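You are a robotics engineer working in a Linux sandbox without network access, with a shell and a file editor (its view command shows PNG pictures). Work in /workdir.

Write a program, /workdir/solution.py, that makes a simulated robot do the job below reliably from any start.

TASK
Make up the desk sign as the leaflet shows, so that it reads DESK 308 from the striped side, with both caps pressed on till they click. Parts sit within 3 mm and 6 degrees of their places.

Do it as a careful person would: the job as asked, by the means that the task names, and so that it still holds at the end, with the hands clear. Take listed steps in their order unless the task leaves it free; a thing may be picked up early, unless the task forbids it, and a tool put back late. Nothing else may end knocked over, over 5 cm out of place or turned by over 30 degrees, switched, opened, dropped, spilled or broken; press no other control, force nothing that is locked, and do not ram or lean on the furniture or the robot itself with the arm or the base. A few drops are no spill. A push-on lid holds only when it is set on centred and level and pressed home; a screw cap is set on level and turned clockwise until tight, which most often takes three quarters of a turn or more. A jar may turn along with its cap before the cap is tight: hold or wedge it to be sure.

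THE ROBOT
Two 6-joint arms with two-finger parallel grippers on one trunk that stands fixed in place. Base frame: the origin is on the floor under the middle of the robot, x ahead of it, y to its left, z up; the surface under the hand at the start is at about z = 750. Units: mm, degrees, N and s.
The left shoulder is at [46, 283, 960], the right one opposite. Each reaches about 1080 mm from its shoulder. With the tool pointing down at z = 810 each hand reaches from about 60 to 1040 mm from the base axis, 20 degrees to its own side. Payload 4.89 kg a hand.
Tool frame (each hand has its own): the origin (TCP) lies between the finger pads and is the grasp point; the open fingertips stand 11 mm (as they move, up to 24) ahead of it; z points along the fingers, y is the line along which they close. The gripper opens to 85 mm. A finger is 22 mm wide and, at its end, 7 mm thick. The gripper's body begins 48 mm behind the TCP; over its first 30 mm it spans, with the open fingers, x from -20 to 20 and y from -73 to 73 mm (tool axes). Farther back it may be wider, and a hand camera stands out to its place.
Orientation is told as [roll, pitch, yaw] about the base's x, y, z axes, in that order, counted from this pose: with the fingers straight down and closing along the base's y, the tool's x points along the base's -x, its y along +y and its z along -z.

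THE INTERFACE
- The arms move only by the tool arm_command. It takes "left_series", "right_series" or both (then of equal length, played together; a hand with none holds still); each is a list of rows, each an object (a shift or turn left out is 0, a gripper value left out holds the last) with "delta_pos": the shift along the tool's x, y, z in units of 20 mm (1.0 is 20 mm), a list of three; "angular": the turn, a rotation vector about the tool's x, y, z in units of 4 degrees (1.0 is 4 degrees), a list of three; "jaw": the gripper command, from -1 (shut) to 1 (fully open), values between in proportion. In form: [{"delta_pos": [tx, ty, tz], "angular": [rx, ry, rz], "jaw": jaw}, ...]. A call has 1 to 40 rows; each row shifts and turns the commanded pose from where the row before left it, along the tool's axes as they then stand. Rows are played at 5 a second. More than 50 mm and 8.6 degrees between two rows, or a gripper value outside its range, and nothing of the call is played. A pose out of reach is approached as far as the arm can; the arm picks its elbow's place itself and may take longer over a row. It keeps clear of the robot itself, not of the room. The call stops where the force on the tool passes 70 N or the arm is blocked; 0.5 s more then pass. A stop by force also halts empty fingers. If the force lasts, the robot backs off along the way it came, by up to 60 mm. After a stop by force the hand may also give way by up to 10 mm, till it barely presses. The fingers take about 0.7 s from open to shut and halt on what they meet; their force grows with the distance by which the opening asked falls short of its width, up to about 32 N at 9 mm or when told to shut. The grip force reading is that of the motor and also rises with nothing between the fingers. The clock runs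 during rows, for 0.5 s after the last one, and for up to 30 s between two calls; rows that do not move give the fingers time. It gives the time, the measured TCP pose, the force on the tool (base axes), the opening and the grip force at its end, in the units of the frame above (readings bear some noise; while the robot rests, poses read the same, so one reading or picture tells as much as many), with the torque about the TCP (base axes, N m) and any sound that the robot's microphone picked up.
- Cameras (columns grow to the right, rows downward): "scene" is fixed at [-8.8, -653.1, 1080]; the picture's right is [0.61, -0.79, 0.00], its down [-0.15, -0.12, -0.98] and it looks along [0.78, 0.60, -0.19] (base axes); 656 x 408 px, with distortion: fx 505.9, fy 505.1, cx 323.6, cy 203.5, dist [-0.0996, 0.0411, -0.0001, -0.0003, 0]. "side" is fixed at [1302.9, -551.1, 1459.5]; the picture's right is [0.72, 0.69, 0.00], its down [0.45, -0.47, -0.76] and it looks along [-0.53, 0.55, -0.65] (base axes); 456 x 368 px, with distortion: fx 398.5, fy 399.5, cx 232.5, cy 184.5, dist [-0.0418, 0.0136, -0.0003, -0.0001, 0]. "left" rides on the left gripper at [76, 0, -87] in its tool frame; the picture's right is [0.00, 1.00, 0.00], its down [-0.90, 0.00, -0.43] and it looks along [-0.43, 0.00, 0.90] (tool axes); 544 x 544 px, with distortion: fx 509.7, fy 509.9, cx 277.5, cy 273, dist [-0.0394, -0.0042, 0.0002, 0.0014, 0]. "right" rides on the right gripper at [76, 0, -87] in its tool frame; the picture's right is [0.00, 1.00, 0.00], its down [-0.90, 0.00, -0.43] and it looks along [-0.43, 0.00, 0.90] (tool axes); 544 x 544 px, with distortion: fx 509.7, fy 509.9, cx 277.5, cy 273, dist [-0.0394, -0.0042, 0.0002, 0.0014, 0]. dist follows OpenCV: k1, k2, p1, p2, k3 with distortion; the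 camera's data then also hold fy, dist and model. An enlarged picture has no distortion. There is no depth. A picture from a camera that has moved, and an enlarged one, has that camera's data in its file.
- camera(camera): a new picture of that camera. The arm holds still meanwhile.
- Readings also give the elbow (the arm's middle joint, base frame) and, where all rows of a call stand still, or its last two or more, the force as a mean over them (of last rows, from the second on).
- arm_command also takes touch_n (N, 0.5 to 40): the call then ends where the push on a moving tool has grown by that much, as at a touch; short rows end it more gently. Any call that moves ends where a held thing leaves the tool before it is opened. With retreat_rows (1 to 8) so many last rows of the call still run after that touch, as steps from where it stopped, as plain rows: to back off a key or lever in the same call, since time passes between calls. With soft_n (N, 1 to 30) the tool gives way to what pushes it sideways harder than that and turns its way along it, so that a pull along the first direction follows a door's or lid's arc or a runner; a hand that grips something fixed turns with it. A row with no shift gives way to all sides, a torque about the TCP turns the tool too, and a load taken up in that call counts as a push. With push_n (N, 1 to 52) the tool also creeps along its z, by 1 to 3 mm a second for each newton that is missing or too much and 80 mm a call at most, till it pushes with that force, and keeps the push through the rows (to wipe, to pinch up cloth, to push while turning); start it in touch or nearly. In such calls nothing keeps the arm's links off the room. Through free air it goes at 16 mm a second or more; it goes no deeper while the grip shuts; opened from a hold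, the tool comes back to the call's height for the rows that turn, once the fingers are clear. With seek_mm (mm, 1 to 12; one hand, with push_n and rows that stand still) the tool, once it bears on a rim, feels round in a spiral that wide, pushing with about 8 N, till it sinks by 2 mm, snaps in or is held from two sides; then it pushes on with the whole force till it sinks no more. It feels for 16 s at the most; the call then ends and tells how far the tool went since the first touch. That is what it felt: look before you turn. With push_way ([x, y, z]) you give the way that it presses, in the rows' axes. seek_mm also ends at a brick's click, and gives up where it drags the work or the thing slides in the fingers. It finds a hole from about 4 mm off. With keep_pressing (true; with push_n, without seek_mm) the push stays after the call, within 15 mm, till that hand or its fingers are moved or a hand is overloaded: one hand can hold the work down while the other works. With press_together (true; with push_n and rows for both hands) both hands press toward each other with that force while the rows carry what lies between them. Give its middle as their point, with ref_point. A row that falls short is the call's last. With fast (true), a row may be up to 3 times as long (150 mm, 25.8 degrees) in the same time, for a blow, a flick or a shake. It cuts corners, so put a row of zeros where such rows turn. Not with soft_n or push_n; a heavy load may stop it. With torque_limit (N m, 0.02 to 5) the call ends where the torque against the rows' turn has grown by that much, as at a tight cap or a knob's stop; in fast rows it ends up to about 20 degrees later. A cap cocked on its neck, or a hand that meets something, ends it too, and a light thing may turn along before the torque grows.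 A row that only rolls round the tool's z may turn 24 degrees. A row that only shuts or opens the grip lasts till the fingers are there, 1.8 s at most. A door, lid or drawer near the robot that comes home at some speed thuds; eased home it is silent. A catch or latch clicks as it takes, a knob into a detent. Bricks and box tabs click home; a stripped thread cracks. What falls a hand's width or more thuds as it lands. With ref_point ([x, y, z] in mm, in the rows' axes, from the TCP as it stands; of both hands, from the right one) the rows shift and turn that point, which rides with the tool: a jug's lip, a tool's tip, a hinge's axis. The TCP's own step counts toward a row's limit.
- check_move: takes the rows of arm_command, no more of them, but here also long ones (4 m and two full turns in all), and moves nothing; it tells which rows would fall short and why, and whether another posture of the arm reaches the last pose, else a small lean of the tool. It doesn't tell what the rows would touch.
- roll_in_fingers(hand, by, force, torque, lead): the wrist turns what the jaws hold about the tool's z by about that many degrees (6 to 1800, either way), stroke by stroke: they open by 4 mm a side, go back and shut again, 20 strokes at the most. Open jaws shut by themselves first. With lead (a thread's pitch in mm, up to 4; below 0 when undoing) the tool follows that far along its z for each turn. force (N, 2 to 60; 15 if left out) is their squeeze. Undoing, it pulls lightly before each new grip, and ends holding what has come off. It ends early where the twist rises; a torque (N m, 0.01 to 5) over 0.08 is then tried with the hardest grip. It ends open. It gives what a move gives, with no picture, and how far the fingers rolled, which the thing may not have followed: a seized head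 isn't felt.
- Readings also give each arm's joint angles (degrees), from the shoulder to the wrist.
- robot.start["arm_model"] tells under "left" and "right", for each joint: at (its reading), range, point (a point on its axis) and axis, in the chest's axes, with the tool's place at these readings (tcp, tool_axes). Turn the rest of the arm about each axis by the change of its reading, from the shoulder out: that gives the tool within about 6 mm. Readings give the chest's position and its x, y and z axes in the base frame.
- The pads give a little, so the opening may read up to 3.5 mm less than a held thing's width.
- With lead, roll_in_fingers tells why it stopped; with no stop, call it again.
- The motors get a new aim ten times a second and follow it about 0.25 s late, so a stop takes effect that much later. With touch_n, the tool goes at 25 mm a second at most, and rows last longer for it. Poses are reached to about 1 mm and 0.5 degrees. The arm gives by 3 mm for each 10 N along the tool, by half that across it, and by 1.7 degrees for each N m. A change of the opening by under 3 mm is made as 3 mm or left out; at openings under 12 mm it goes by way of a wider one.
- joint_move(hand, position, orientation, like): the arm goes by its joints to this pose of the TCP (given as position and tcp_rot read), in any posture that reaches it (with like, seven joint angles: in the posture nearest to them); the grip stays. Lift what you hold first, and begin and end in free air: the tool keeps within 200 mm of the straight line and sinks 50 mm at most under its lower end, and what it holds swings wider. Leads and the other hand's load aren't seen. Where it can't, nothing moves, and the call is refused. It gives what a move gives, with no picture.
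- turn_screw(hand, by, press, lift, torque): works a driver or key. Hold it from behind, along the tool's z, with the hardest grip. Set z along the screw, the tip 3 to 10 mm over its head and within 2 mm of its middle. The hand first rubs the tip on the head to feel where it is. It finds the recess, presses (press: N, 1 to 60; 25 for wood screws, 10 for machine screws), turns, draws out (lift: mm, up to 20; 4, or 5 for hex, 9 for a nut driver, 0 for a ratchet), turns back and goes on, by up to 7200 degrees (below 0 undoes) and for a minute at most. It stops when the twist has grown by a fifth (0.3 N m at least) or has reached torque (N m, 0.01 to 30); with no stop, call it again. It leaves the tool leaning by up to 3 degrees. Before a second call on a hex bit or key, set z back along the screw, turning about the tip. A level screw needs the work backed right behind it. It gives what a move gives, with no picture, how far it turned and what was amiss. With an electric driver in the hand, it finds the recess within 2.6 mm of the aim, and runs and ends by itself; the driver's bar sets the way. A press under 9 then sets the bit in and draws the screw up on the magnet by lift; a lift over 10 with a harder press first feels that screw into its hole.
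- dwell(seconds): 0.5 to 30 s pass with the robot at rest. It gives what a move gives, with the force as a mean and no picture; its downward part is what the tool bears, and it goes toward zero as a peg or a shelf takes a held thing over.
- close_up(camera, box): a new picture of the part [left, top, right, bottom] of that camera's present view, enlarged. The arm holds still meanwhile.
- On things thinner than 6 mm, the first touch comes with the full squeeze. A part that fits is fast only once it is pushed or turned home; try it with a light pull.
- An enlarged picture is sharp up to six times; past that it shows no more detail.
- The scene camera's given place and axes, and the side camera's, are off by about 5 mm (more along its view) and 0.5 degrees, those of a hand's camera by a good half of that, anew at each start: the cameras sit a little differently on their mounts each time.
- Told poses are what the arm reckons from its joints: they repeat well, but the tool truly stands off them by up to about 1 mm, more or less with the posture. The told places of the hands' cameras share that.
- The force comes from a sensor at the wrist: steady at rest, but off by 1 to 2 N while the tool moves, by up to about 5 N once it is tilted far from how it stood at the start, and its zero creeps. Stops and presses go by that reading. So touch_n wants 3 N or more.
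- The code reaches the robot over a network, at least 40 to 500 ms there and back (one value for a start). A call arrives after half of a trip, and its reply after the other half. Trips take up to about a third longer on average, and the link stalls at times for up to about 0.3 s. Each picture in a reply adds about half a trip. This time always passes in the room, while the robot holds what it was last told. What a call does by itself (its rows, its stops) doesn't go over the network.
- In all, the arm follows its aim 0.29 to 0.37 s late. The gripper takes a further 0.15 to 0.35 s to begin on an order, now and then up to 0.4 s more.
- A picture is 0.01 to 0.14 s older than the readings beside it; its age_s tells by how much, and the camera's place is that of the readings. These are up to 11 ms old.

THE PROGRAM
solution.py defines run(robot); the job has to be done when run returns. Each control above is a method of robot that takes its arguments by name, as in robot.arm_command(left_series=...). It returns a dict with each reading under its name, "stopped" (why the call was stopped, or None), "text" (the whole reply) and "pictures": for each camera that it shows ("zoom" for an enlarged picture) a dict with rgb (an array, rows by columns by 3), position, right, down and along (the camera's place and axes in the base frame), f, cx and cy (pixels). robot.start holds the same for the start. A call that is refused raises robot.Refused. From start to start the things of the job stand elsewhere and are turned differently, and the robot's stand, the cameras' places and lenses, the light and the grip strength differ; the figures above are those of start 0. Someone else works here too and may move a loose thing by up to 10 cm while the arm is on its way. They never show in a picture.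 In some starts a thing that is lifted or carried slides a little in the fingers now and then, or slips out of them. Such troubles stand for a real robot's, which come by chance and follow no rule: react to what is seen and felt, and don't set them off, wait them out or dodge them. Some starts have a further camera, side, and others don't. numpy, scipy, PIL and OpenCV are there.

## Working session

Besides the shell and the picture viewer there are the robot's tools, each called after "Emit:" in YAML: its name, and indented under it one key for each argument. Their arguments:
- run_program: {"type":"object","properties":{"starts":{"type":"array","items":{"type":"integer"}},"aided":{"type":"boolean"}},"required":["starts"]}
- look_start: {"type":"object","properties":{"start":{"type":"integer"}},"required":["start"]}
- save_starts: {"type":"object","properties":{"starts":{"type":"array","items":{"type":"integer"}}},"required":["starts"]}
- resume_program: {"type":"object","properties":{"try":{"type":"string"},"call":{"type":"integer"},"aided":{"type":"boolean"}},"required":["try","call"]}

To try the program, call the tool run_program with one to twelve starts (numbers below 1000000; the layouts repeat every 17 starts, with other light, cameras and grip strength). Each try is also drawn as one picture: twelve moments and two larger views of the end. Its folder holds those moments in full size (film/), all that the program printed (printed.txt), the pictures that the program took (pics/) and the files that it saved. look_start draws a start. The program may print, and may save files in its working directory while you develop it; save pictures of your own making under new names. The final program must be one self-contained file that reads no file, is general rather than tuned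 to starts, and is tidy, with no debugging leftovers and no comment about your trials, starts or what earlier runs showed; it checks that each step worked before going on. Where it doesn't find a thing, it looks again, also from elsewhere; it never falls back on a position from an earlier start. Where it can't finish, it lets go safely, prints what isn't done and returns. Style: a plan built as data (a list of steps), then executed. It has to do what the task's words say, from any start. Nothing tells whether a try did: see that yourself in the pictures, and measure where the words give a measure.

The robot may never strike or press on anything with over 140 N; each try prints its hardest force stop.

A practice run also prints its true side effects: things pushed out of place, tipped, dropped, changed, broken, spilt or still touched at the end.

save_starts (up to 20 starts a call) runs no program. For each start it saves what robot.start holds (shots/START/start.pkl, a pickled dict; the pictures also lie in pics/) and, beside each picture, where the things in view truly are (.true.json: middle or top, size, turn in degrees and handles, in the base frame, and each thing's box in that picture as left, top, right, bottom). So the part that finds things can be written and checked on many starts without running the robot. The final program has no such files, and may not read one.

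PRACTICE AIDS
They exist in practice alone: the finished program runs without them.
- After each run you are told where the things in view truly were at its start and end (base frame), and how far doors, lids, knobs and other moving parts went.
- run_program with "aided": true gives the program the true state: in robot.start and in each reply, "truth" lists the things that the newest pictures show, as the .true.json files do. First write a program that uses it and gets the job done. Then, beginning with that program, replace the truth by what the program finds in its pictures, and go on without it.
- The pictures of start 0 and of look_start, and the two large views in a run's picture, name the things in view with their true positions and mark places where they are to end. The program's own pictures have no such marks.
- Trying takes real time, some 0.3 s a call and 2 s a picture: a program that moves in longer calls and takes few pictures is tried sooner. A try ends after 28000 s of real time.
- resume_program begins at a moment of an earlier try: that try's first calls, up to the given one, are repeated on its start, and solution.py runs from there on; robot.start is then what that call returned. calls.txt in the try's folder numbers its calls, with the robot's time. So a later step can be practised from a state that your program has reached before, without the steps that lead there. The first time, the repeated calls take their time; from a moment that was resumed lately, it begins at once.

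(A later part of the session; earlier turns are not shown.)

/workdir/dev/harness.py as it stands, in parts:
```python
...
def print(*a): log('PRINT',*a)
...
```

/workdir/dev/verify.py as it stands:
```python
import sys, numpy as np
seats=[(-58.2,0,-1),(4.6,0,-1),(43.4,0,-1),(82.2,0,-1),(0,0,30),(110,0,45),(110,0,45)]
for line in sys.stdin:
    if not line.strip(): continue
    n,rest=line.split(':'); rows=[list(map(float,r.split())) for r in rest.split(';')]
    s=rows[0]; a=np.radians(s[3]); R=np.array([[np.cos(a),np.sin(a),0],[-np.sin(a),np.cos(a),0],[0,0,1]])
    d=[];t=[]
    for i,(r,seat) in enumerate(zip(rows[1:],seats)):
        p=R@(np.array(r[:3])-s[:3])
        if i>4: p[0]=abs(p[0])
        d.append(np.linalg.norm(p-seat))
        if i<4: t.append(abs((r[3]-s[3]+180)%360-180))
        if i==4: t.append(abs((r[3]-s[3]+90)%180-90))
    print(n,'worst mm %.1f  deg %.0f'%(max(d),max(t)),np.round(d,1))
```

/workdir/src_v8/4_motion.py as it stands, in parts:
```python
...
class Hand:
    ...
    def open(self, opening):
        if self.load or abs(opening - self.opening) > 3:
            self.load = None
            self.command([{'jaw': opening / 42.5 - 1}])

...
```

```bash
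cd /workdir && python3 dev/verify.py <<'EOF'
161:816 -11 795 -140;861 26 794 -140;812 -14 794 -140;783 -39 794 -140;753 -64 794 -140;816 -11 825 40;731 -82 840 -160;900 59 840 40
162:850 -61 795 -171;907 -52 794 -171;845 -61 794 -172;807 -67 794 -171;769 -73 794 -171;850 -61 825 9;958 -44 840 -137;741 -77 840 12
163:636 43 795 87;632 -15 794 87;636 48 794 87;638 87 794 87;640 126 794 87;635 43 825 -93;642 153 840 -167;629 -66 840 -57
164:696 112 795 -106;713 168 794 -106;695 108 794 -106;684 71 794 -106;673 34 794 -106;696 112 825 -106;727 218 840 -175;665 7 840 111
165:837 37 795 -179;895 38 794 -179;832 37 794 -179;793 37 794 -179;754 36 794 -179;837 37 825 -179;947 38 840 85;727 36 840 -51
166:890 -44 795 92;892 -102 794 92;890 -39 794 92;889 -1 794 91;888 38 794 92;890 -44 825 -89;893 -154 840 62;887 66 840 -88
167:852 34 795 53;816 -13 794 53;855 37 794 53;878 68 794 53;901 99 794 53;852 33 825 53;785 -54 840 -97;918 121 840 150
168:869 -198 795 -173;927 -191 794 -173;865 -199 794 -173;826 -203 794 -173;788 -209 794 -173;869 -198 825 7;978 -184 840 111;760 -212 840 -124
169:676 7 795 64;651 -45 794 64;678 11 794 64;695 46 794 64;712 81 794 64;676 7 825 -116;724 106 840 123;628 -92 840 -177
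170:661 11 795 -131;699 55 794 -130;658 7 794 -131;633 -22 794 -131;607 -52 794 -131;661 11 825 49;732 94 840 -23;589 -73 840 9
171:527 -291 795 -68;505 -237 794 -68;528 -295 794 -67;543 -331 794 -68;558 -366 794 -68;527 -290 825 112;485 -189 840 23;569 -392 840 105
172:780 -68 795 46;740 -110 794 46;784 -65 794 46;810 -38 794 46;837 -10 794 46;780 -68 825 -134;704 -147 840 98;857 11 840 -158
EOF
grep -v "arm_command$\|close_up$" runs/041_start163/calls.txt | cut -c1-250 | head -40; ls runs/041_start163/pics | head -200 | tr '\n' ' '; echo; ls runs/040_start158/pics | tr '\n' ' '; cat runs/04[01]_start*/printed.txt | grep -c slipped; grep -l slipped runs/04[01]_start*/printed.txt | wc -l;  cat runs/04[01]_start*/printed.txt | grep -c "did not come"
```

```text
161 worst mm 0.8  deg 0 [0.6 0.5 0.3 0.2 0.  0.8 0.8]
162 worst mm 1.3  deg 1 [0.5 0.9 0.8 0.9 0.  0.7 1.3]
163 worst mm 1.5  deg 0 [1.  0.5 0.7 1.  1.  0.3 1.5]
164 worst mm 1.1  deg 0 [1.  0.5 0.7 1.1 0.  0.7 1. ]
165 worst mm 1.0  deg 0 [0.2 0.4 1.  0.9 0.  0.9 0.9]
166 worst mm 0.9  deg 1 [0.2 0.4 0.6 0.9 0.  0.8 0.8]
167 worst mm 1.1  deg 0 [1.1 0.7 0.7 0.8 1.  0.8 0.9]
168 worst mm 1.1  deg 0 [0.3 0.7 0.3 1.1 0.  0.6 0.6]
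169 worst mm 0.6  deg 0 [0.6 0.1 0.  0.1 0.  0.3 0.3]
170 worst mm 1.2  deg 1 [0.2 0.5 0.5 1.  0.  1.2 1. ]
171 worst mm 1.3  deg 1 [0.2 0.8 0.4 1.2 1.  0.8 1.3]
172 worst mm 1.2  deg 0 [0.4 0.9 1.2 1.1 0.  0.4 0.6]
000_left.json 000_left.png 000_right.json 000_right.png 000_scene.json 000_scene.png 000_side.json 000_side.png 004_zoom.json 004_zoom.png 006_zoom.json 006_zoom.png 009_zoom.json 009_zoom.png 011_zoom.json 011_zoom.png 014_zoom.json 014_zoom.png 016_zoom.json 016_zoom.png 018_zoom.json 018_zoom.png 022_zoom.json 022_zoom.png 025_zoom.json 025_zoom.png 027_zoom.json 027_zoom.png 029_zoom.json 029_zoom.png 032_zoom.json 032_zoom.png 034_zoom.json 034_zoom.png 036_zoom.json 036_zoom.png 039_zoom.json 039_zoom.png 041_zoom.json 041_zoom.png 044_zoom.json 044_zoom.png 046_zoom.json 046_zoom.png 049_zoom.json 049_zoom.png 051_zoom.json 051_zoom.png 055_zoom.json 055_zoom.png 058_zoom.json 058_zoom.png 060_zoom.json 060_zoom.png 062_zoom.json 062_zoom.png 065_zoom.json 065_zoom.png 067_zoom.json 067_zoom.png 069_zoom.json 069_zoom.png 073_zoom.json 073_zoom.png 076_zoom.json 076_zoom.png 078_zoom.json 078_zoom.png 080_zoom.json 080_zoom.png 083_zoom.json 083_zoom.png 085_zoom.json 085_zoom.png 087_zoom.json 087_zoom.png 090_zoom.json 090_zoom.png 092_zoom.json 092_zoom.png 094_zoom.json 094_zoom.png 097_zoom.json 097_zoom.png 099_zoom.json 099_zoom.png 101_zoom.json 101_zoom.png 105_zoom.json 105_zoom.png 108_zoom.json 108_zoom.png 110_zoom.json 110_zoom.png 112_zoom.json 112_zoom.png 115_zoom.json 115_zoom.png 117_zoom.json 117_zoom.png 120_zoom.json 120_zoom.png 122_zoom.json 122_zoom.png 126_zoom.json 126_zoom.png 128_zoom.json 128_zoom.png 130_zoom.json 130_zoom.png 134_zoom.json 134_zoom.png 138_zoom.json 138_zoom.png 143_zoom.json 143_zoom.png 158_zoom.json 158_zoom.png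 161_zoom.json 161_zoom.png 163_zoom.json 163_zoom.png 165_zoom.json 165_zoom.png 167_zoom.json 167_zoom.png 171_zoom.json 171_zoom.png 175_zoom.json 175_zoom.png 180_zoom.json 180_zoom.png 192_zoom.json 192_zoom.png 194_zoom.json 194_zoom.png 198_zoom.json 198_zoom.png 200_zoom.json 200_zoom.png 202_zoom.json 202_zoom.png 205_zoom.json 205_zoom.png 210_zoom.json 210_zoom.png 214_zoom.json 214_zoom.png 227_zoom.json 227_zoom.png 229_zoom.json 229_zoom.png 232_zoom.json 232_zoom.png 234_zoom.json 234_zoom.png 236_zoom.json 236_zoom.png 238_zoom.json 238_zoom.png 243_zoom.json 243_zoom.png 247_zoom.json 247_zoom.png 251_zoom.json 251_zoom.png 266_zoom.json 266_zoom.png 269_zoom.json 269_zoom.png 272_zoom.json 272_zoom.png 274_zoom.json 274_zoom.png 276_zoom.json 276_zoom.png 279_zoom.json 279_zoom.png 284_zoom.json 284_zoom.png 288_zoom.json 288_zoom.png 298_zoom.json 298_zoom.png 300_zoom.json 300_zoom.png 302_zoom.json 302_zoom.png 304_zoom.json 304_zoom.png 306_zoom.json 306_zoom.png 309_zoom.json 309_zoom.png 314_zoom.json 314_zoom.png 322_zoom.json 322_zoom.png 324_zoom.json 324_zoom.png 
000_left.json 000_left.png 000_right.json 000_right.png 000_scene.json 000_scene.png 000_side.json 000_side.png 004_zoom.json 004_zoom.png 006_zoom.json 006_zoom.png 008_zoom.json 008_zoom.png 011_zoom.json 011_zoom.png 013_zoom.json 013_zoom.png 015_zoom.json 015_zoom.png 018_zoom.json 018_zoom.png 022_zoom.json 022_zoom.png 024_zoom.json 024_zoom.png 026_zoom.json 026_zoom.png 029_zoom.json 029_zoom.png 031_zoom.json 031_zoom.png 033_zoom.json 033_zoom.png 036_zoom.json 036_zoom.png 039_zoom.json 039_zoom.png 041_zoom.json 041_zoom.png 044_zoom.json 044_zoom.png 046_zoom.json 046_zoom.png 049_zoom.json 049_zoom.png 051_zoom.json 051_zoom.png 056_zoom.json 056_zoom.png 058_zoom.json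 058_zoom.png 061_zoom.json 061_zoom.png 063_zoom.json 063_zoom.png 066_zoom.json 066_zoom.png 068_zoom.json 068_zoom.png 072_zoom.json 072_zoom.png 075_zoom.json 075_zoom.png 077_zoom.json 077_zoom.png 081_zoom.json 081_zoom.png 086_zoom.json 086_zoom.png 091_zoom.json 091_zoom.png 103_zoom.json 103_zoom.png 105_zoom.json 105_zoom.png 108_zoom.json 108_zoom.png 110_zoom.json 110_zoom.png 112_zoom.json 112_zoom.png 116_zoom.json 116_zoom.png 120_zoom.json 120_zoom.png 125_zoom.json 125_zoom.png 136_zoom.json 136_zoom.png 146_zoom.json 146_zoom.png 158_zoom.json 158_zoom.png 174_zoom.json 174_zoom.png 176_zoom.json 176_zoom.png 180_zoom.json 180_zoom.png 182_zoom.json 182_zoom.png 184_zoom.json 184_zoom.png 188_zoom.json 188_zoom.png 192_zoom.json 192_zoom.png 196_zoom.json 196_zoom.png 211_zoom.json 211_zoom.png 213_zoom.json 213_zoom.png 215_zoom.json 215_zoom.png 218_zoom.json 218_zoom.png 220_zoom.json 220_zoom.png 223_zoom.json 223_zoom.png 227_zoom.json 227_zoom.png 232_zoom.json 232_zoom.png 241_zoom.json 241_zoom.png 251_zoom.json 251_zoom.png 268_zoom.json 268_zoom.png 283_zoom.json 283_zoom.png 285_zoom.json 285_zoom.png 289_zoom.json 289_zoom.png 291_zoom.json 291_zoom.png 293_zoom.json 293_zoom.png 297_zoom.json 297_zoom.png 302_zoom.json 302_zoom.png 306_zoom.json 306_zoom.png 317_zoom.json 317_zoom.png 319_zoom.json 319_zoom.png 322_zoom.json 322_zoom.png 324_zoom.json 324_zoom.png 326_zoom.json 326_zoom.png 329_zoom.json 329_zoom.png 334_zoom.json 334_zoom.png 338_zoom.json 338_zoom.png 350_zoom.json 350_zoom.png 352_zoom.json 352_zoom.png 356_zoom.json 356_zoom.png 358_zoom.json 358_zoom.png 360_zoom.json 360_zoom.png 362_zoom.json 362_zoom.png 364_zoom.json 364_zoom.png 366_zoom.json 366_zoom.png 368_zoom.json 368_zoom.png 371_zoom.json 371_zoom.png 373_zoom.json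 373_zoom.png 375_zoom.json 375_zoom.png 377_zoom.json 377_zoom.png 380_zoom.json 380_zoom.png 382_zoom.json 382_zoom.png 384_zoom.json 384_zoom.png 386_zoom.json 386_zoom.png 388_zoom.json 388_zoom.png 401_zoom.json 401_zoom.png 403_zoom.json 403_zoom.png 405_zoom.json 405_zoom.png 408_zoom.json 408_zoom.png 413_zoom.json 413_zoom.png 417_zoom.json 417_zoom.png 426_zoom.json 426_zoom.png 428_zoom.json 428_zoom.png 16
9
6
```

View /workdir/runs/041_start163/film.png

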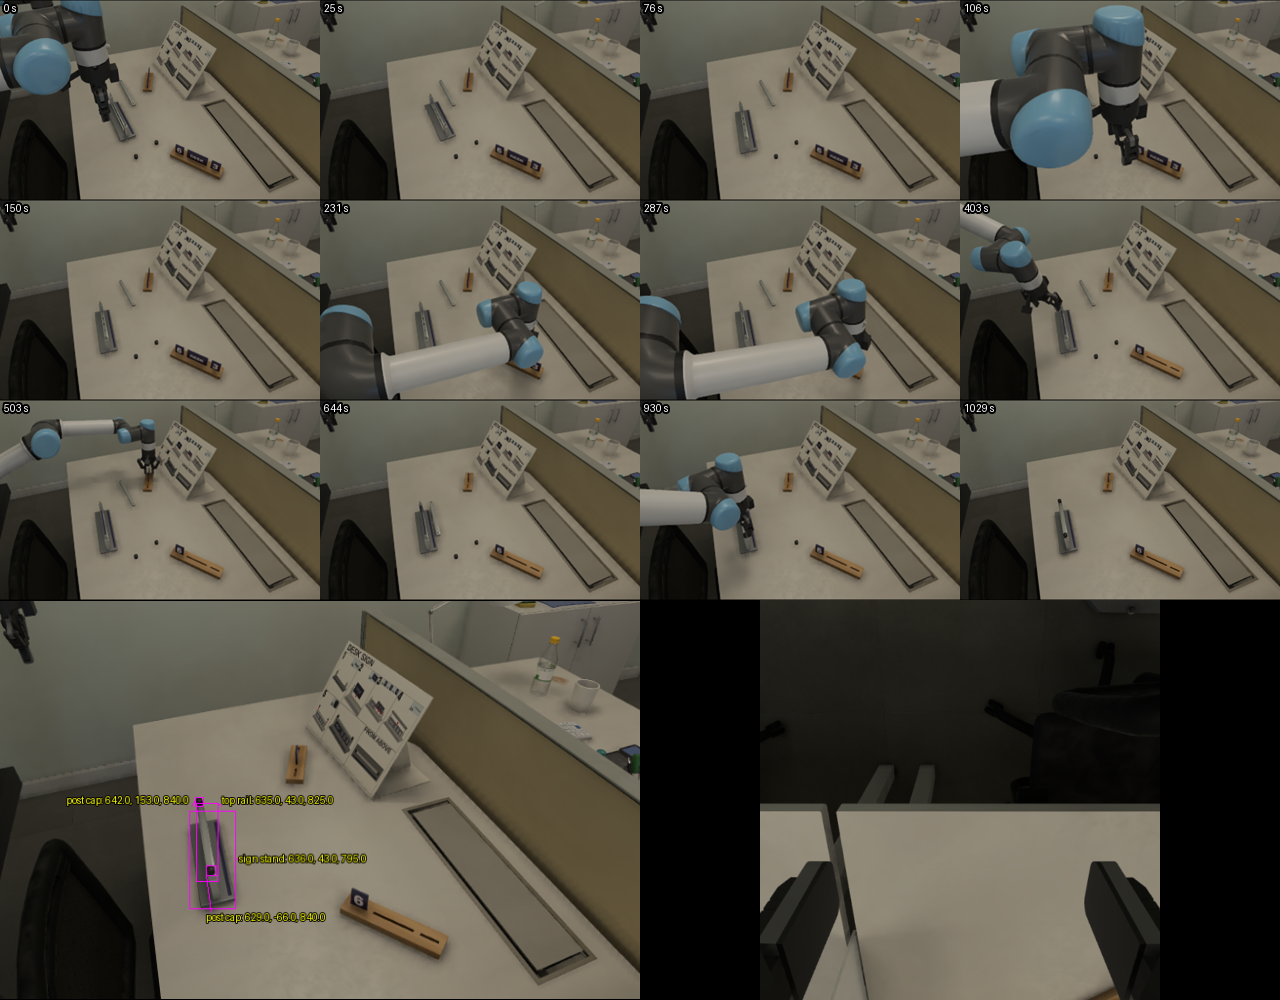

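```bash
cd /workdir && sed -n 312,425p runs/041_start163/calls.txt | awk '{printf "%s:%s:%s ", $1,$2,substr($4,1,1)}'; echo; python3 - <<'EOF'
import glob,cv2,numpy as np,re
def sheet(run,lo,hi,out):
    fs=[f for f in sorted(glob.glob(f'runs/{run}/pics/*_zoom.png')) if lo<=int(f.split('/')[-1][:3])<=hi]
    ims=[]
    for f in fs:
        im=cv2.resize(cv2.imread(f),(272,272)); cv2.putText(im,f.split('/')[-1][:3],(4,18),0,0.6,(0,255,255),2); ims.append(im)
    while len(ims)%6: ims.append(0*ims[0])
    cv2.imwrite(out,np.vstack([np.hstack(ims[i:i+6]) for i in range(0,len(ims),6)]))
sheet('041_start163',352,425,'pics/s163.png')
sheet('040_start158',318,362,'pics/s158.png')
EOF
```

```text
312:647.7:c 313:651.1:a 314:651.2:c 315:657.7:a 316:657.9:c 317:661.6:a 318:661.8:c 319:665.6:a 320:665.8:c 321:669.1:a 322:669.3:c 323:704.7:a 324:706.7:a 325:709.6:a 326:712.8:a 327:714.0:a 328:719.7:a 329:721.0:a 330:722.6:a 331:725.8:a 332:727.8:a 333:728.0:c 334:730.8:a 335:731.0:c 336:733.1:a 337:733.3:c 338:735.4:a 339:735.6:c 340:738.2:a 341:738.4:c 342:740.5:a 343:740.7:c 344:742.8:a 345:743.0:c 346:746.8:a 347:751.0:a 348:751.2:c 349:754.0:a 350:754.2:c 351:756.4:a 352:756.5:c 353:758.7:a 354:758.9:c 355:761.4:a 356:761.6:c 357:763.8:a 358:764.0:c 359:766.1:a 360:766.3:c 361:791.2:a 362:795.1:a 363:795.2:c 364:798.6:a 365:798.8:c 366:803.0:a 367:803.2:c 368:805.7:a 369:805.9:c 370:808.5:a 371:808.6:c 372:814.2:a 373:819.2:a 374:821.1:a 375:821.3:c 376:826.7:a 377:829.8:a 378:830.8:a 379:831.0:c 380:832.6:a 381:834.6:a 382:837.5:a 383:837.7:c 384:839.9:a 385:841.4:a 386:842.8:a 387:847.6:a 388:849.2:a 389:850.7:a 390:853.0:a 391:857.6:a 392:859.3:a 393:859.5:c 394:862.6:a 395:862.8:c 396:867.2:a 397:867.3:c 398:869.9:a 399:870.1:c 400:872.6:a 401:872.8:c 402:877.2:a 403:882.8:a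 404:884.7:a 405:884.9:c 406:888.1:a 407:891.2:a 408:892.2:a 409:892.4:c 410:894.2:a 411:896.2:a 412:899.3:a 413:899.5:c 414:902.4:a 415:903.9:a 416:906.8:a 417:908.6:a 418:910.0:a 419:912.3:a 420:914.8:a 421:916.6:a 422:916.8:c 423:920.2:a 424:920.4:c 425:925.4:a 
```

View /workdir/pics/s163.png

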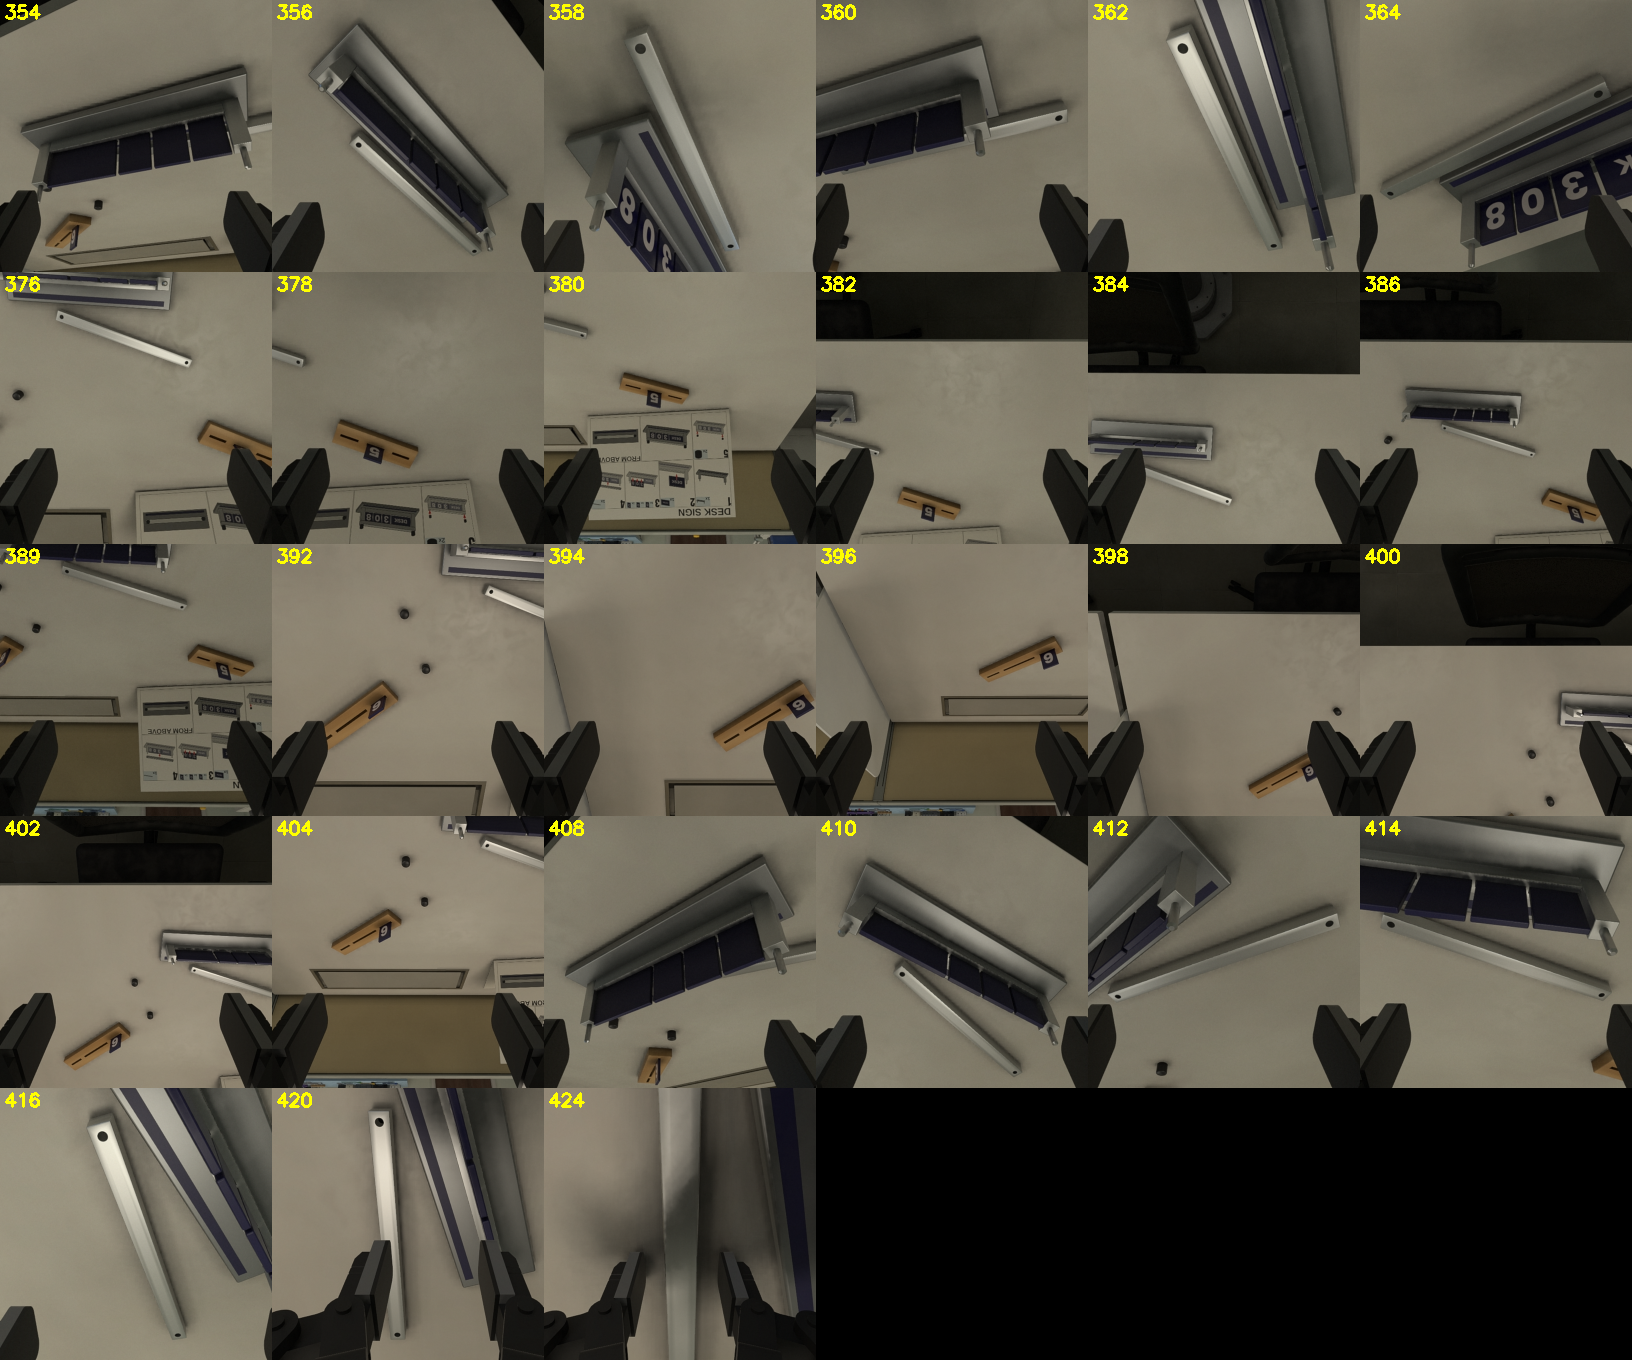

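View /workdir/pics/s158.png

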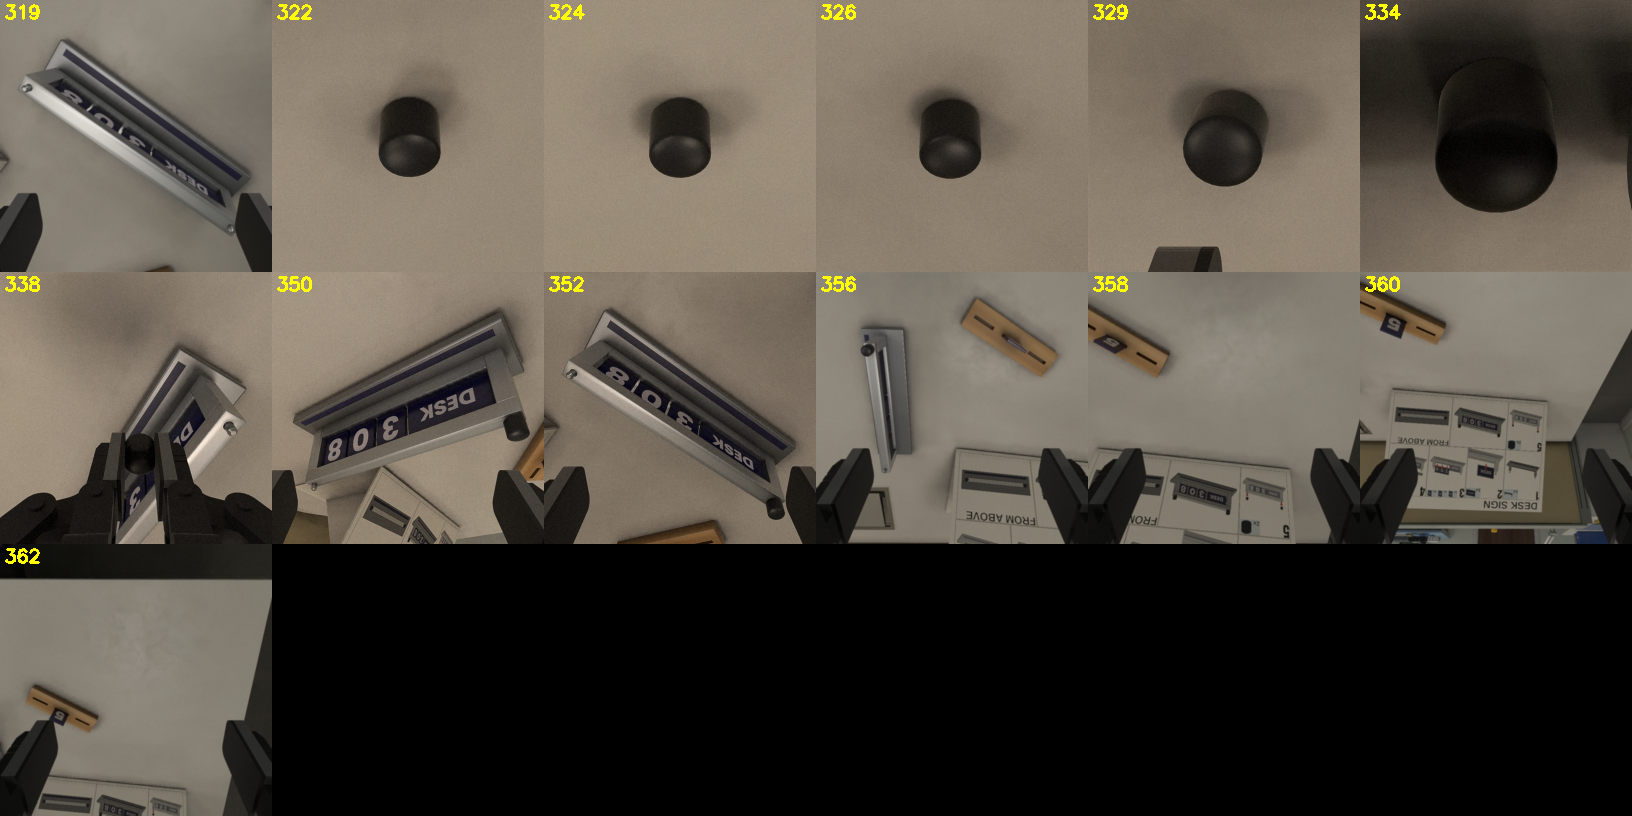

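```bash
cd /workdir && sed -n 255,312p runs/041_start163/calls.txt | awk '{printf "%s:%s:%s ", $1,$2,substr($4,1,1)}'; echo
```

```text
255:527.5:a 256:529.8:a 257:533.0:a 258:534.9:a 259:535.0:c 260:538.4:a 261:538.6:c 262:542.4:a 263:542.6:c 264:545.2:a 265:545.3:c 266:547.9:a 267:548.1:c 268:554.6:a 269:556.2:a 270:556.4:c 271:561.6:a 272:564.7:a 273:565.7:a 274:565.9:c 275:567.7:a 276:569.9:a 277:573.4:a 278:573.9:a 279:575.6:a 280:579.2:a 281:581.3:a 282:581.5:c 283:584.2:a 284:584.4:c 285:586.6:a 286:586.8:c 287:589.1:a 288:589.3:c 289:591.8:a 290:592.0:c 291:594.2:a 292:594.4:c 293:596.5:a 294:596.7:c 295:600.5:a 296:605.3:a 297:605.5:c 298:608.3:a 299:608.5:c 300:610.6:a 301:610.8:c 302:613.0:a 303:613.1:c 304:615.7:a 305:615.9:c 306:618.1:a 307:618.3:c 308:620.4:a 309:620.6:c 310:643.7:a 311:647.5:a 312:647.7:c 
```

```bash
cd /workdir && cmp solution.py final_candidate_v8.py && cat > solution.py <<'EOF'
def run(robot):
    print(robot.start['stopped'])
    print(robot.start['left_wrist_force'], robot.start['left_gripper_width'], robot.start['left_position'])
    print(robot.start['text'][:500])
EOF
```

```text
(no output)
```

Emit:
resume_program:
  try: "041_start163"
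  call: 278

```text
start 163: the program ran to its end; ended at 574 s after 0 calls; force stops 0; side effects: none; picture: runs/042_start163/film.png
truly, at the start (base frame, mm): sign stand middle [709.0, 86.0, 795.0], turned 95.0 degrees; word tile middle [939.0, -255.0, 784.0], turned -51.0 degrees; number three tile middle [986.0, -314.0, 784.0], turned -51.0 degrees; number zero tile middle [915.0, 277.0, 784.0], turned -113.0 degrees; number eight tile middle [958.0, 379.0, 784.0], turned -113.0 degrees; top rail middle [795.0, 277.0, 757.0], turned -86.0 degrees; post cap middle [827.0, -106.0, 758.0], turned 162.0 degrees; post cap middle [726.0, -145.0, 758.0], turned -53.0 degrees; number six tile middle [892.0, -197.0, 784.0], turned -51.0 degrees
truly, at the end (base frame, mm): sign stand middle [636.0, 43.0, 795.0], turned 87.0 degrees; word tile middle [632.0, -15.0, 794.0], turned 87.0 degrees; number three tile middle [636.0, 48.0, 794.0], turned 87.0 degrees; number zero tile middle [638.0, 87.0, 794.0], turned 87.0 degrees; number eight tile middle [640.0, 126.0, 794.0], turned 87.0 degrees; top rail middle [692.0, 108.0, 757.0], turned -93.0 degrees; post cap middle [827.0, -106.0, 758.0], turned 162.0 degrees; post cap middle [726.0, -145.0, 758.0], turned -53.0 degrees; number five tile middle [937.0, 328.0, 784.0], turned -113.0 degrees; slotted block middle [937.0, 328.0, 759.0], turned -113.0 degrees; number six tile middle [892.0, -197.0, 784.0], turned -51.0 degrees
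stopped in row 1 (left hand): the held thing left the tool; the commanded pose is now the measured one
[0.4, 0.7, 0.0] 0.0 [694.5, 108.6, 948.7]
clock: 573.9
left_position: [694.5, 108.6, 948.7]
left_tcp_rot: [0.2, 0.0, -93.3]
left_wrist_force: [0.4, 0.7, 0.0]
left_wrist_torque: [-0.1, 0.08, 0.02]
left_gripper_width: 0.0
left_grip_force: 22.5
left_joint angles: [15.2, 31.8, 0.0, 77.7, 109.7, 90.0, -78.1]
left_elbow: [274.0, 353.9, 1320.9]
right_position: [330.2, -482.3, 1130.9]
right_tcp_rot: [-0.2, -0.1, 0.1]
right_wrist_force: [-0.7, 0.6, 0.9]
right_wrist_torque: [-0.08, -0.1, 0.0]
right_gripper_width: 85.2
right_grip_force: 0.0
right_
```

```bash
cd /workdir && cp final_candidate_v8.py solution.py && md5sum solution.py runs/041_start172/solution.py runs/040_start149/solution.py
```

```text
0f6fc95fc89330978dcbd44f470d3b2b  solution.py
0f6fc95fc89330978dcbd44f470d3b2b  runs/041_start172/solution.py
0f6fc95fc89330978dcbd44f470d3b2b  runs/040_start149/solution.py
```

```bash
cd /workdir && python3 - <<'EOF'
import glob,cv2,json,numpy as np
rows=[]
for run in ['040_start150','040_start156','041_start162','041_start167','041_start171']:
    fs=sorted(glob.glob(f'runs/{run}/pics/*_zoom.png'))
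    z=[json.load(open(f[:-3]+'json'))['position'][2] for f in fs]
    fl=[json.load(open(f[:-3]+'json')).get('f') for f in fs]
    n=[int(f.split('/')[-1].split('_')[0]) for f in fs]
    for i in range(2,len(fs)-3):
        if z[i]<930 and all(v>1130 for v in z[i+1:i+4]):
            ims=[]
            for j in (i-1,i):
                im=cv2.resize(cv2.imread(fs[j]),(230,230)); cv2.putText(im,f'{run[-3:]}:{n[j]} +{n[i+1]-n[i]}',(4,18),0,0.55,(0,255,255),2); ims.append(im)
            rows.append(np.hstack(ims))
while len(rows)%3: rows.append(0*rows[0])
cv2.imwrite('pics/grips.png',np.vstack([np.hstack(rows[i:i+3]) for i in range(0,len(rows),3)]))
EOF
cat runs/04[01]_start*/printed.txt | sed 's/.*: //' | sort | uniq -c; python3 -m py_compile solution.py && rm -rf __pycache__ && tail -5 solution.py
```

```text
     24 The sign is made up.
      2 the 0 tile slipped out of the fingers
      1 the 3 tile did not come between the fingers
      4 the 3 tile slipped out of the fingers
      1 the DESK tile slipped out of the fingers
      3 the cap did not come between the fingers
      1 the cap is not in its place
      4 the cap slipped out of the fingers
      1 the left arm was stopped on its way
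      2 the rail did not come between the fingers
      4 the rail slipped out of the fingers
      1 the stand was not seen clearly
      1 the tile slipped out of the fingers

def run(robot):
    job = Job(robot)
    job.work()
    print('Not done: ' + ', '.join(step.name for step in job.undone()) if job.undone() else 'The sign is made up.')
```

View /workdir/pics/grips.png

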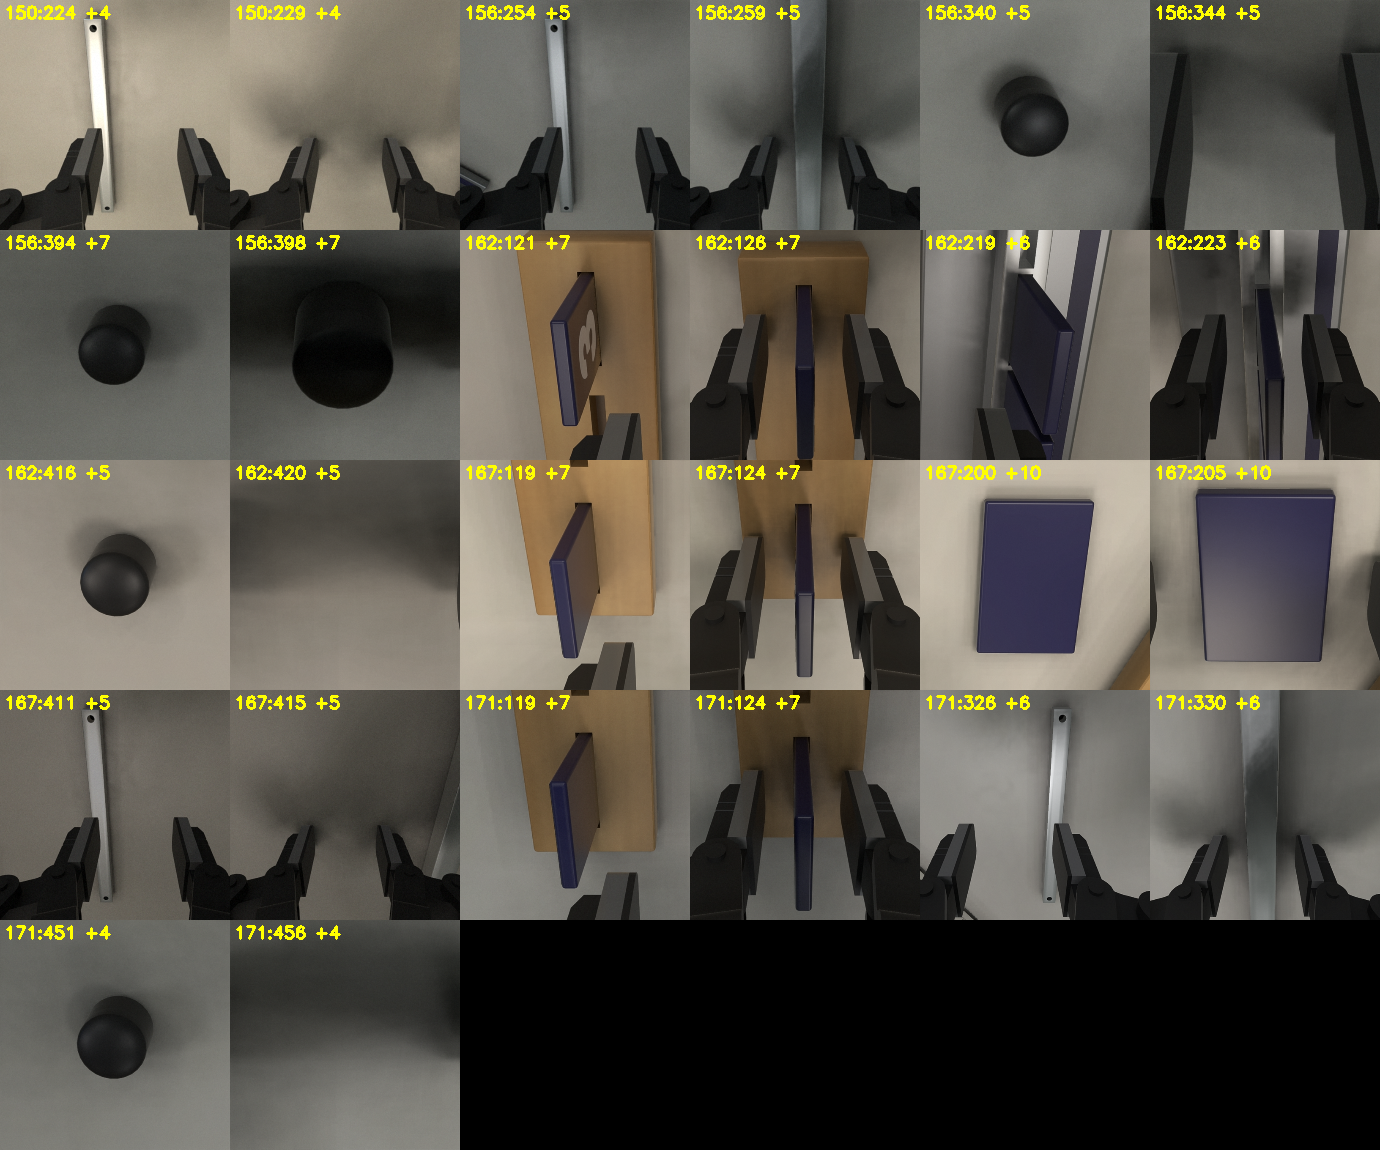

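View /workdir/runs/041_start171/film.png

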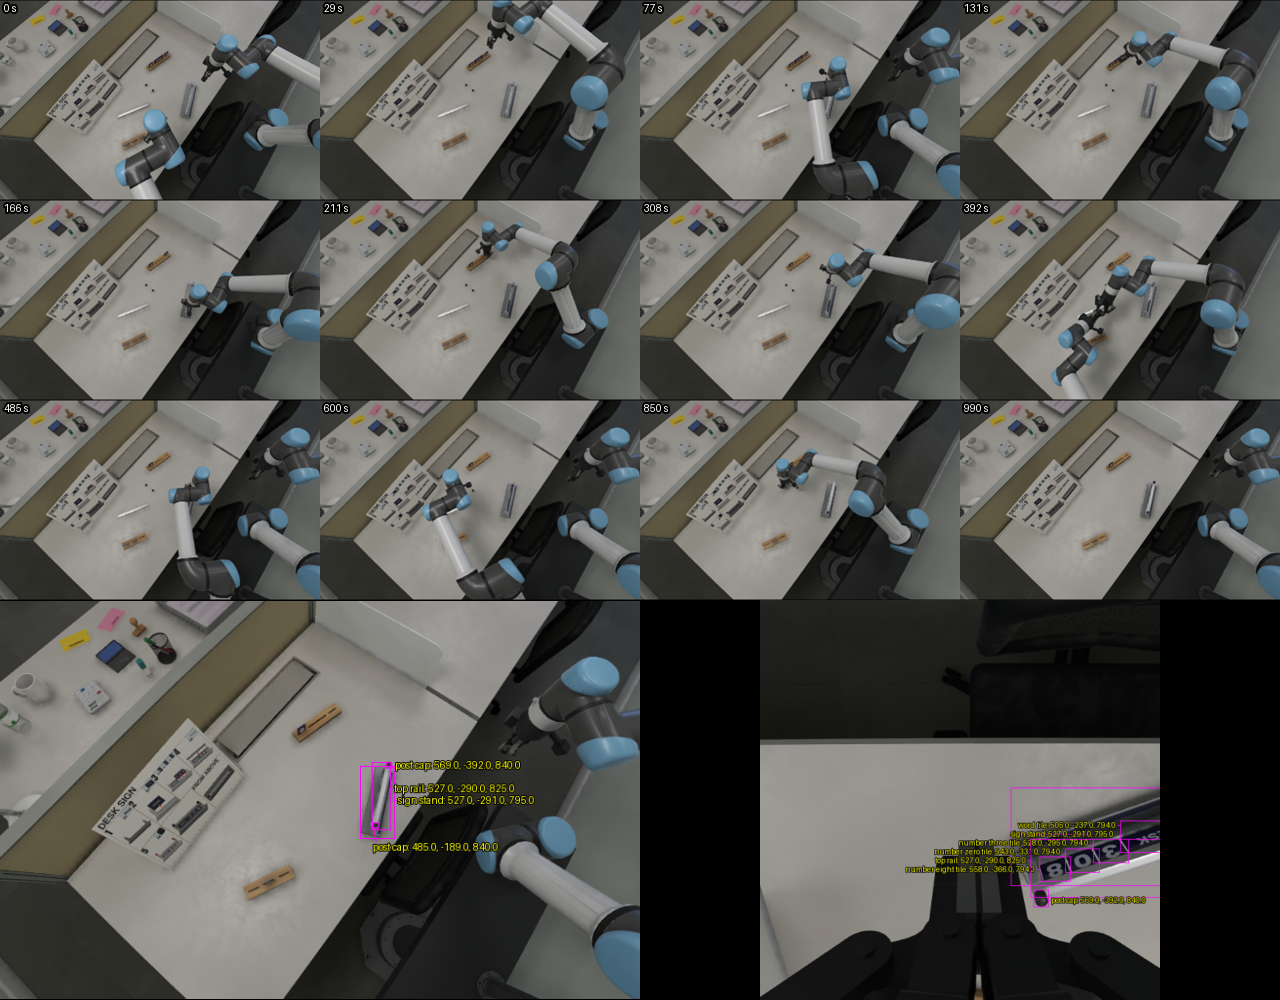

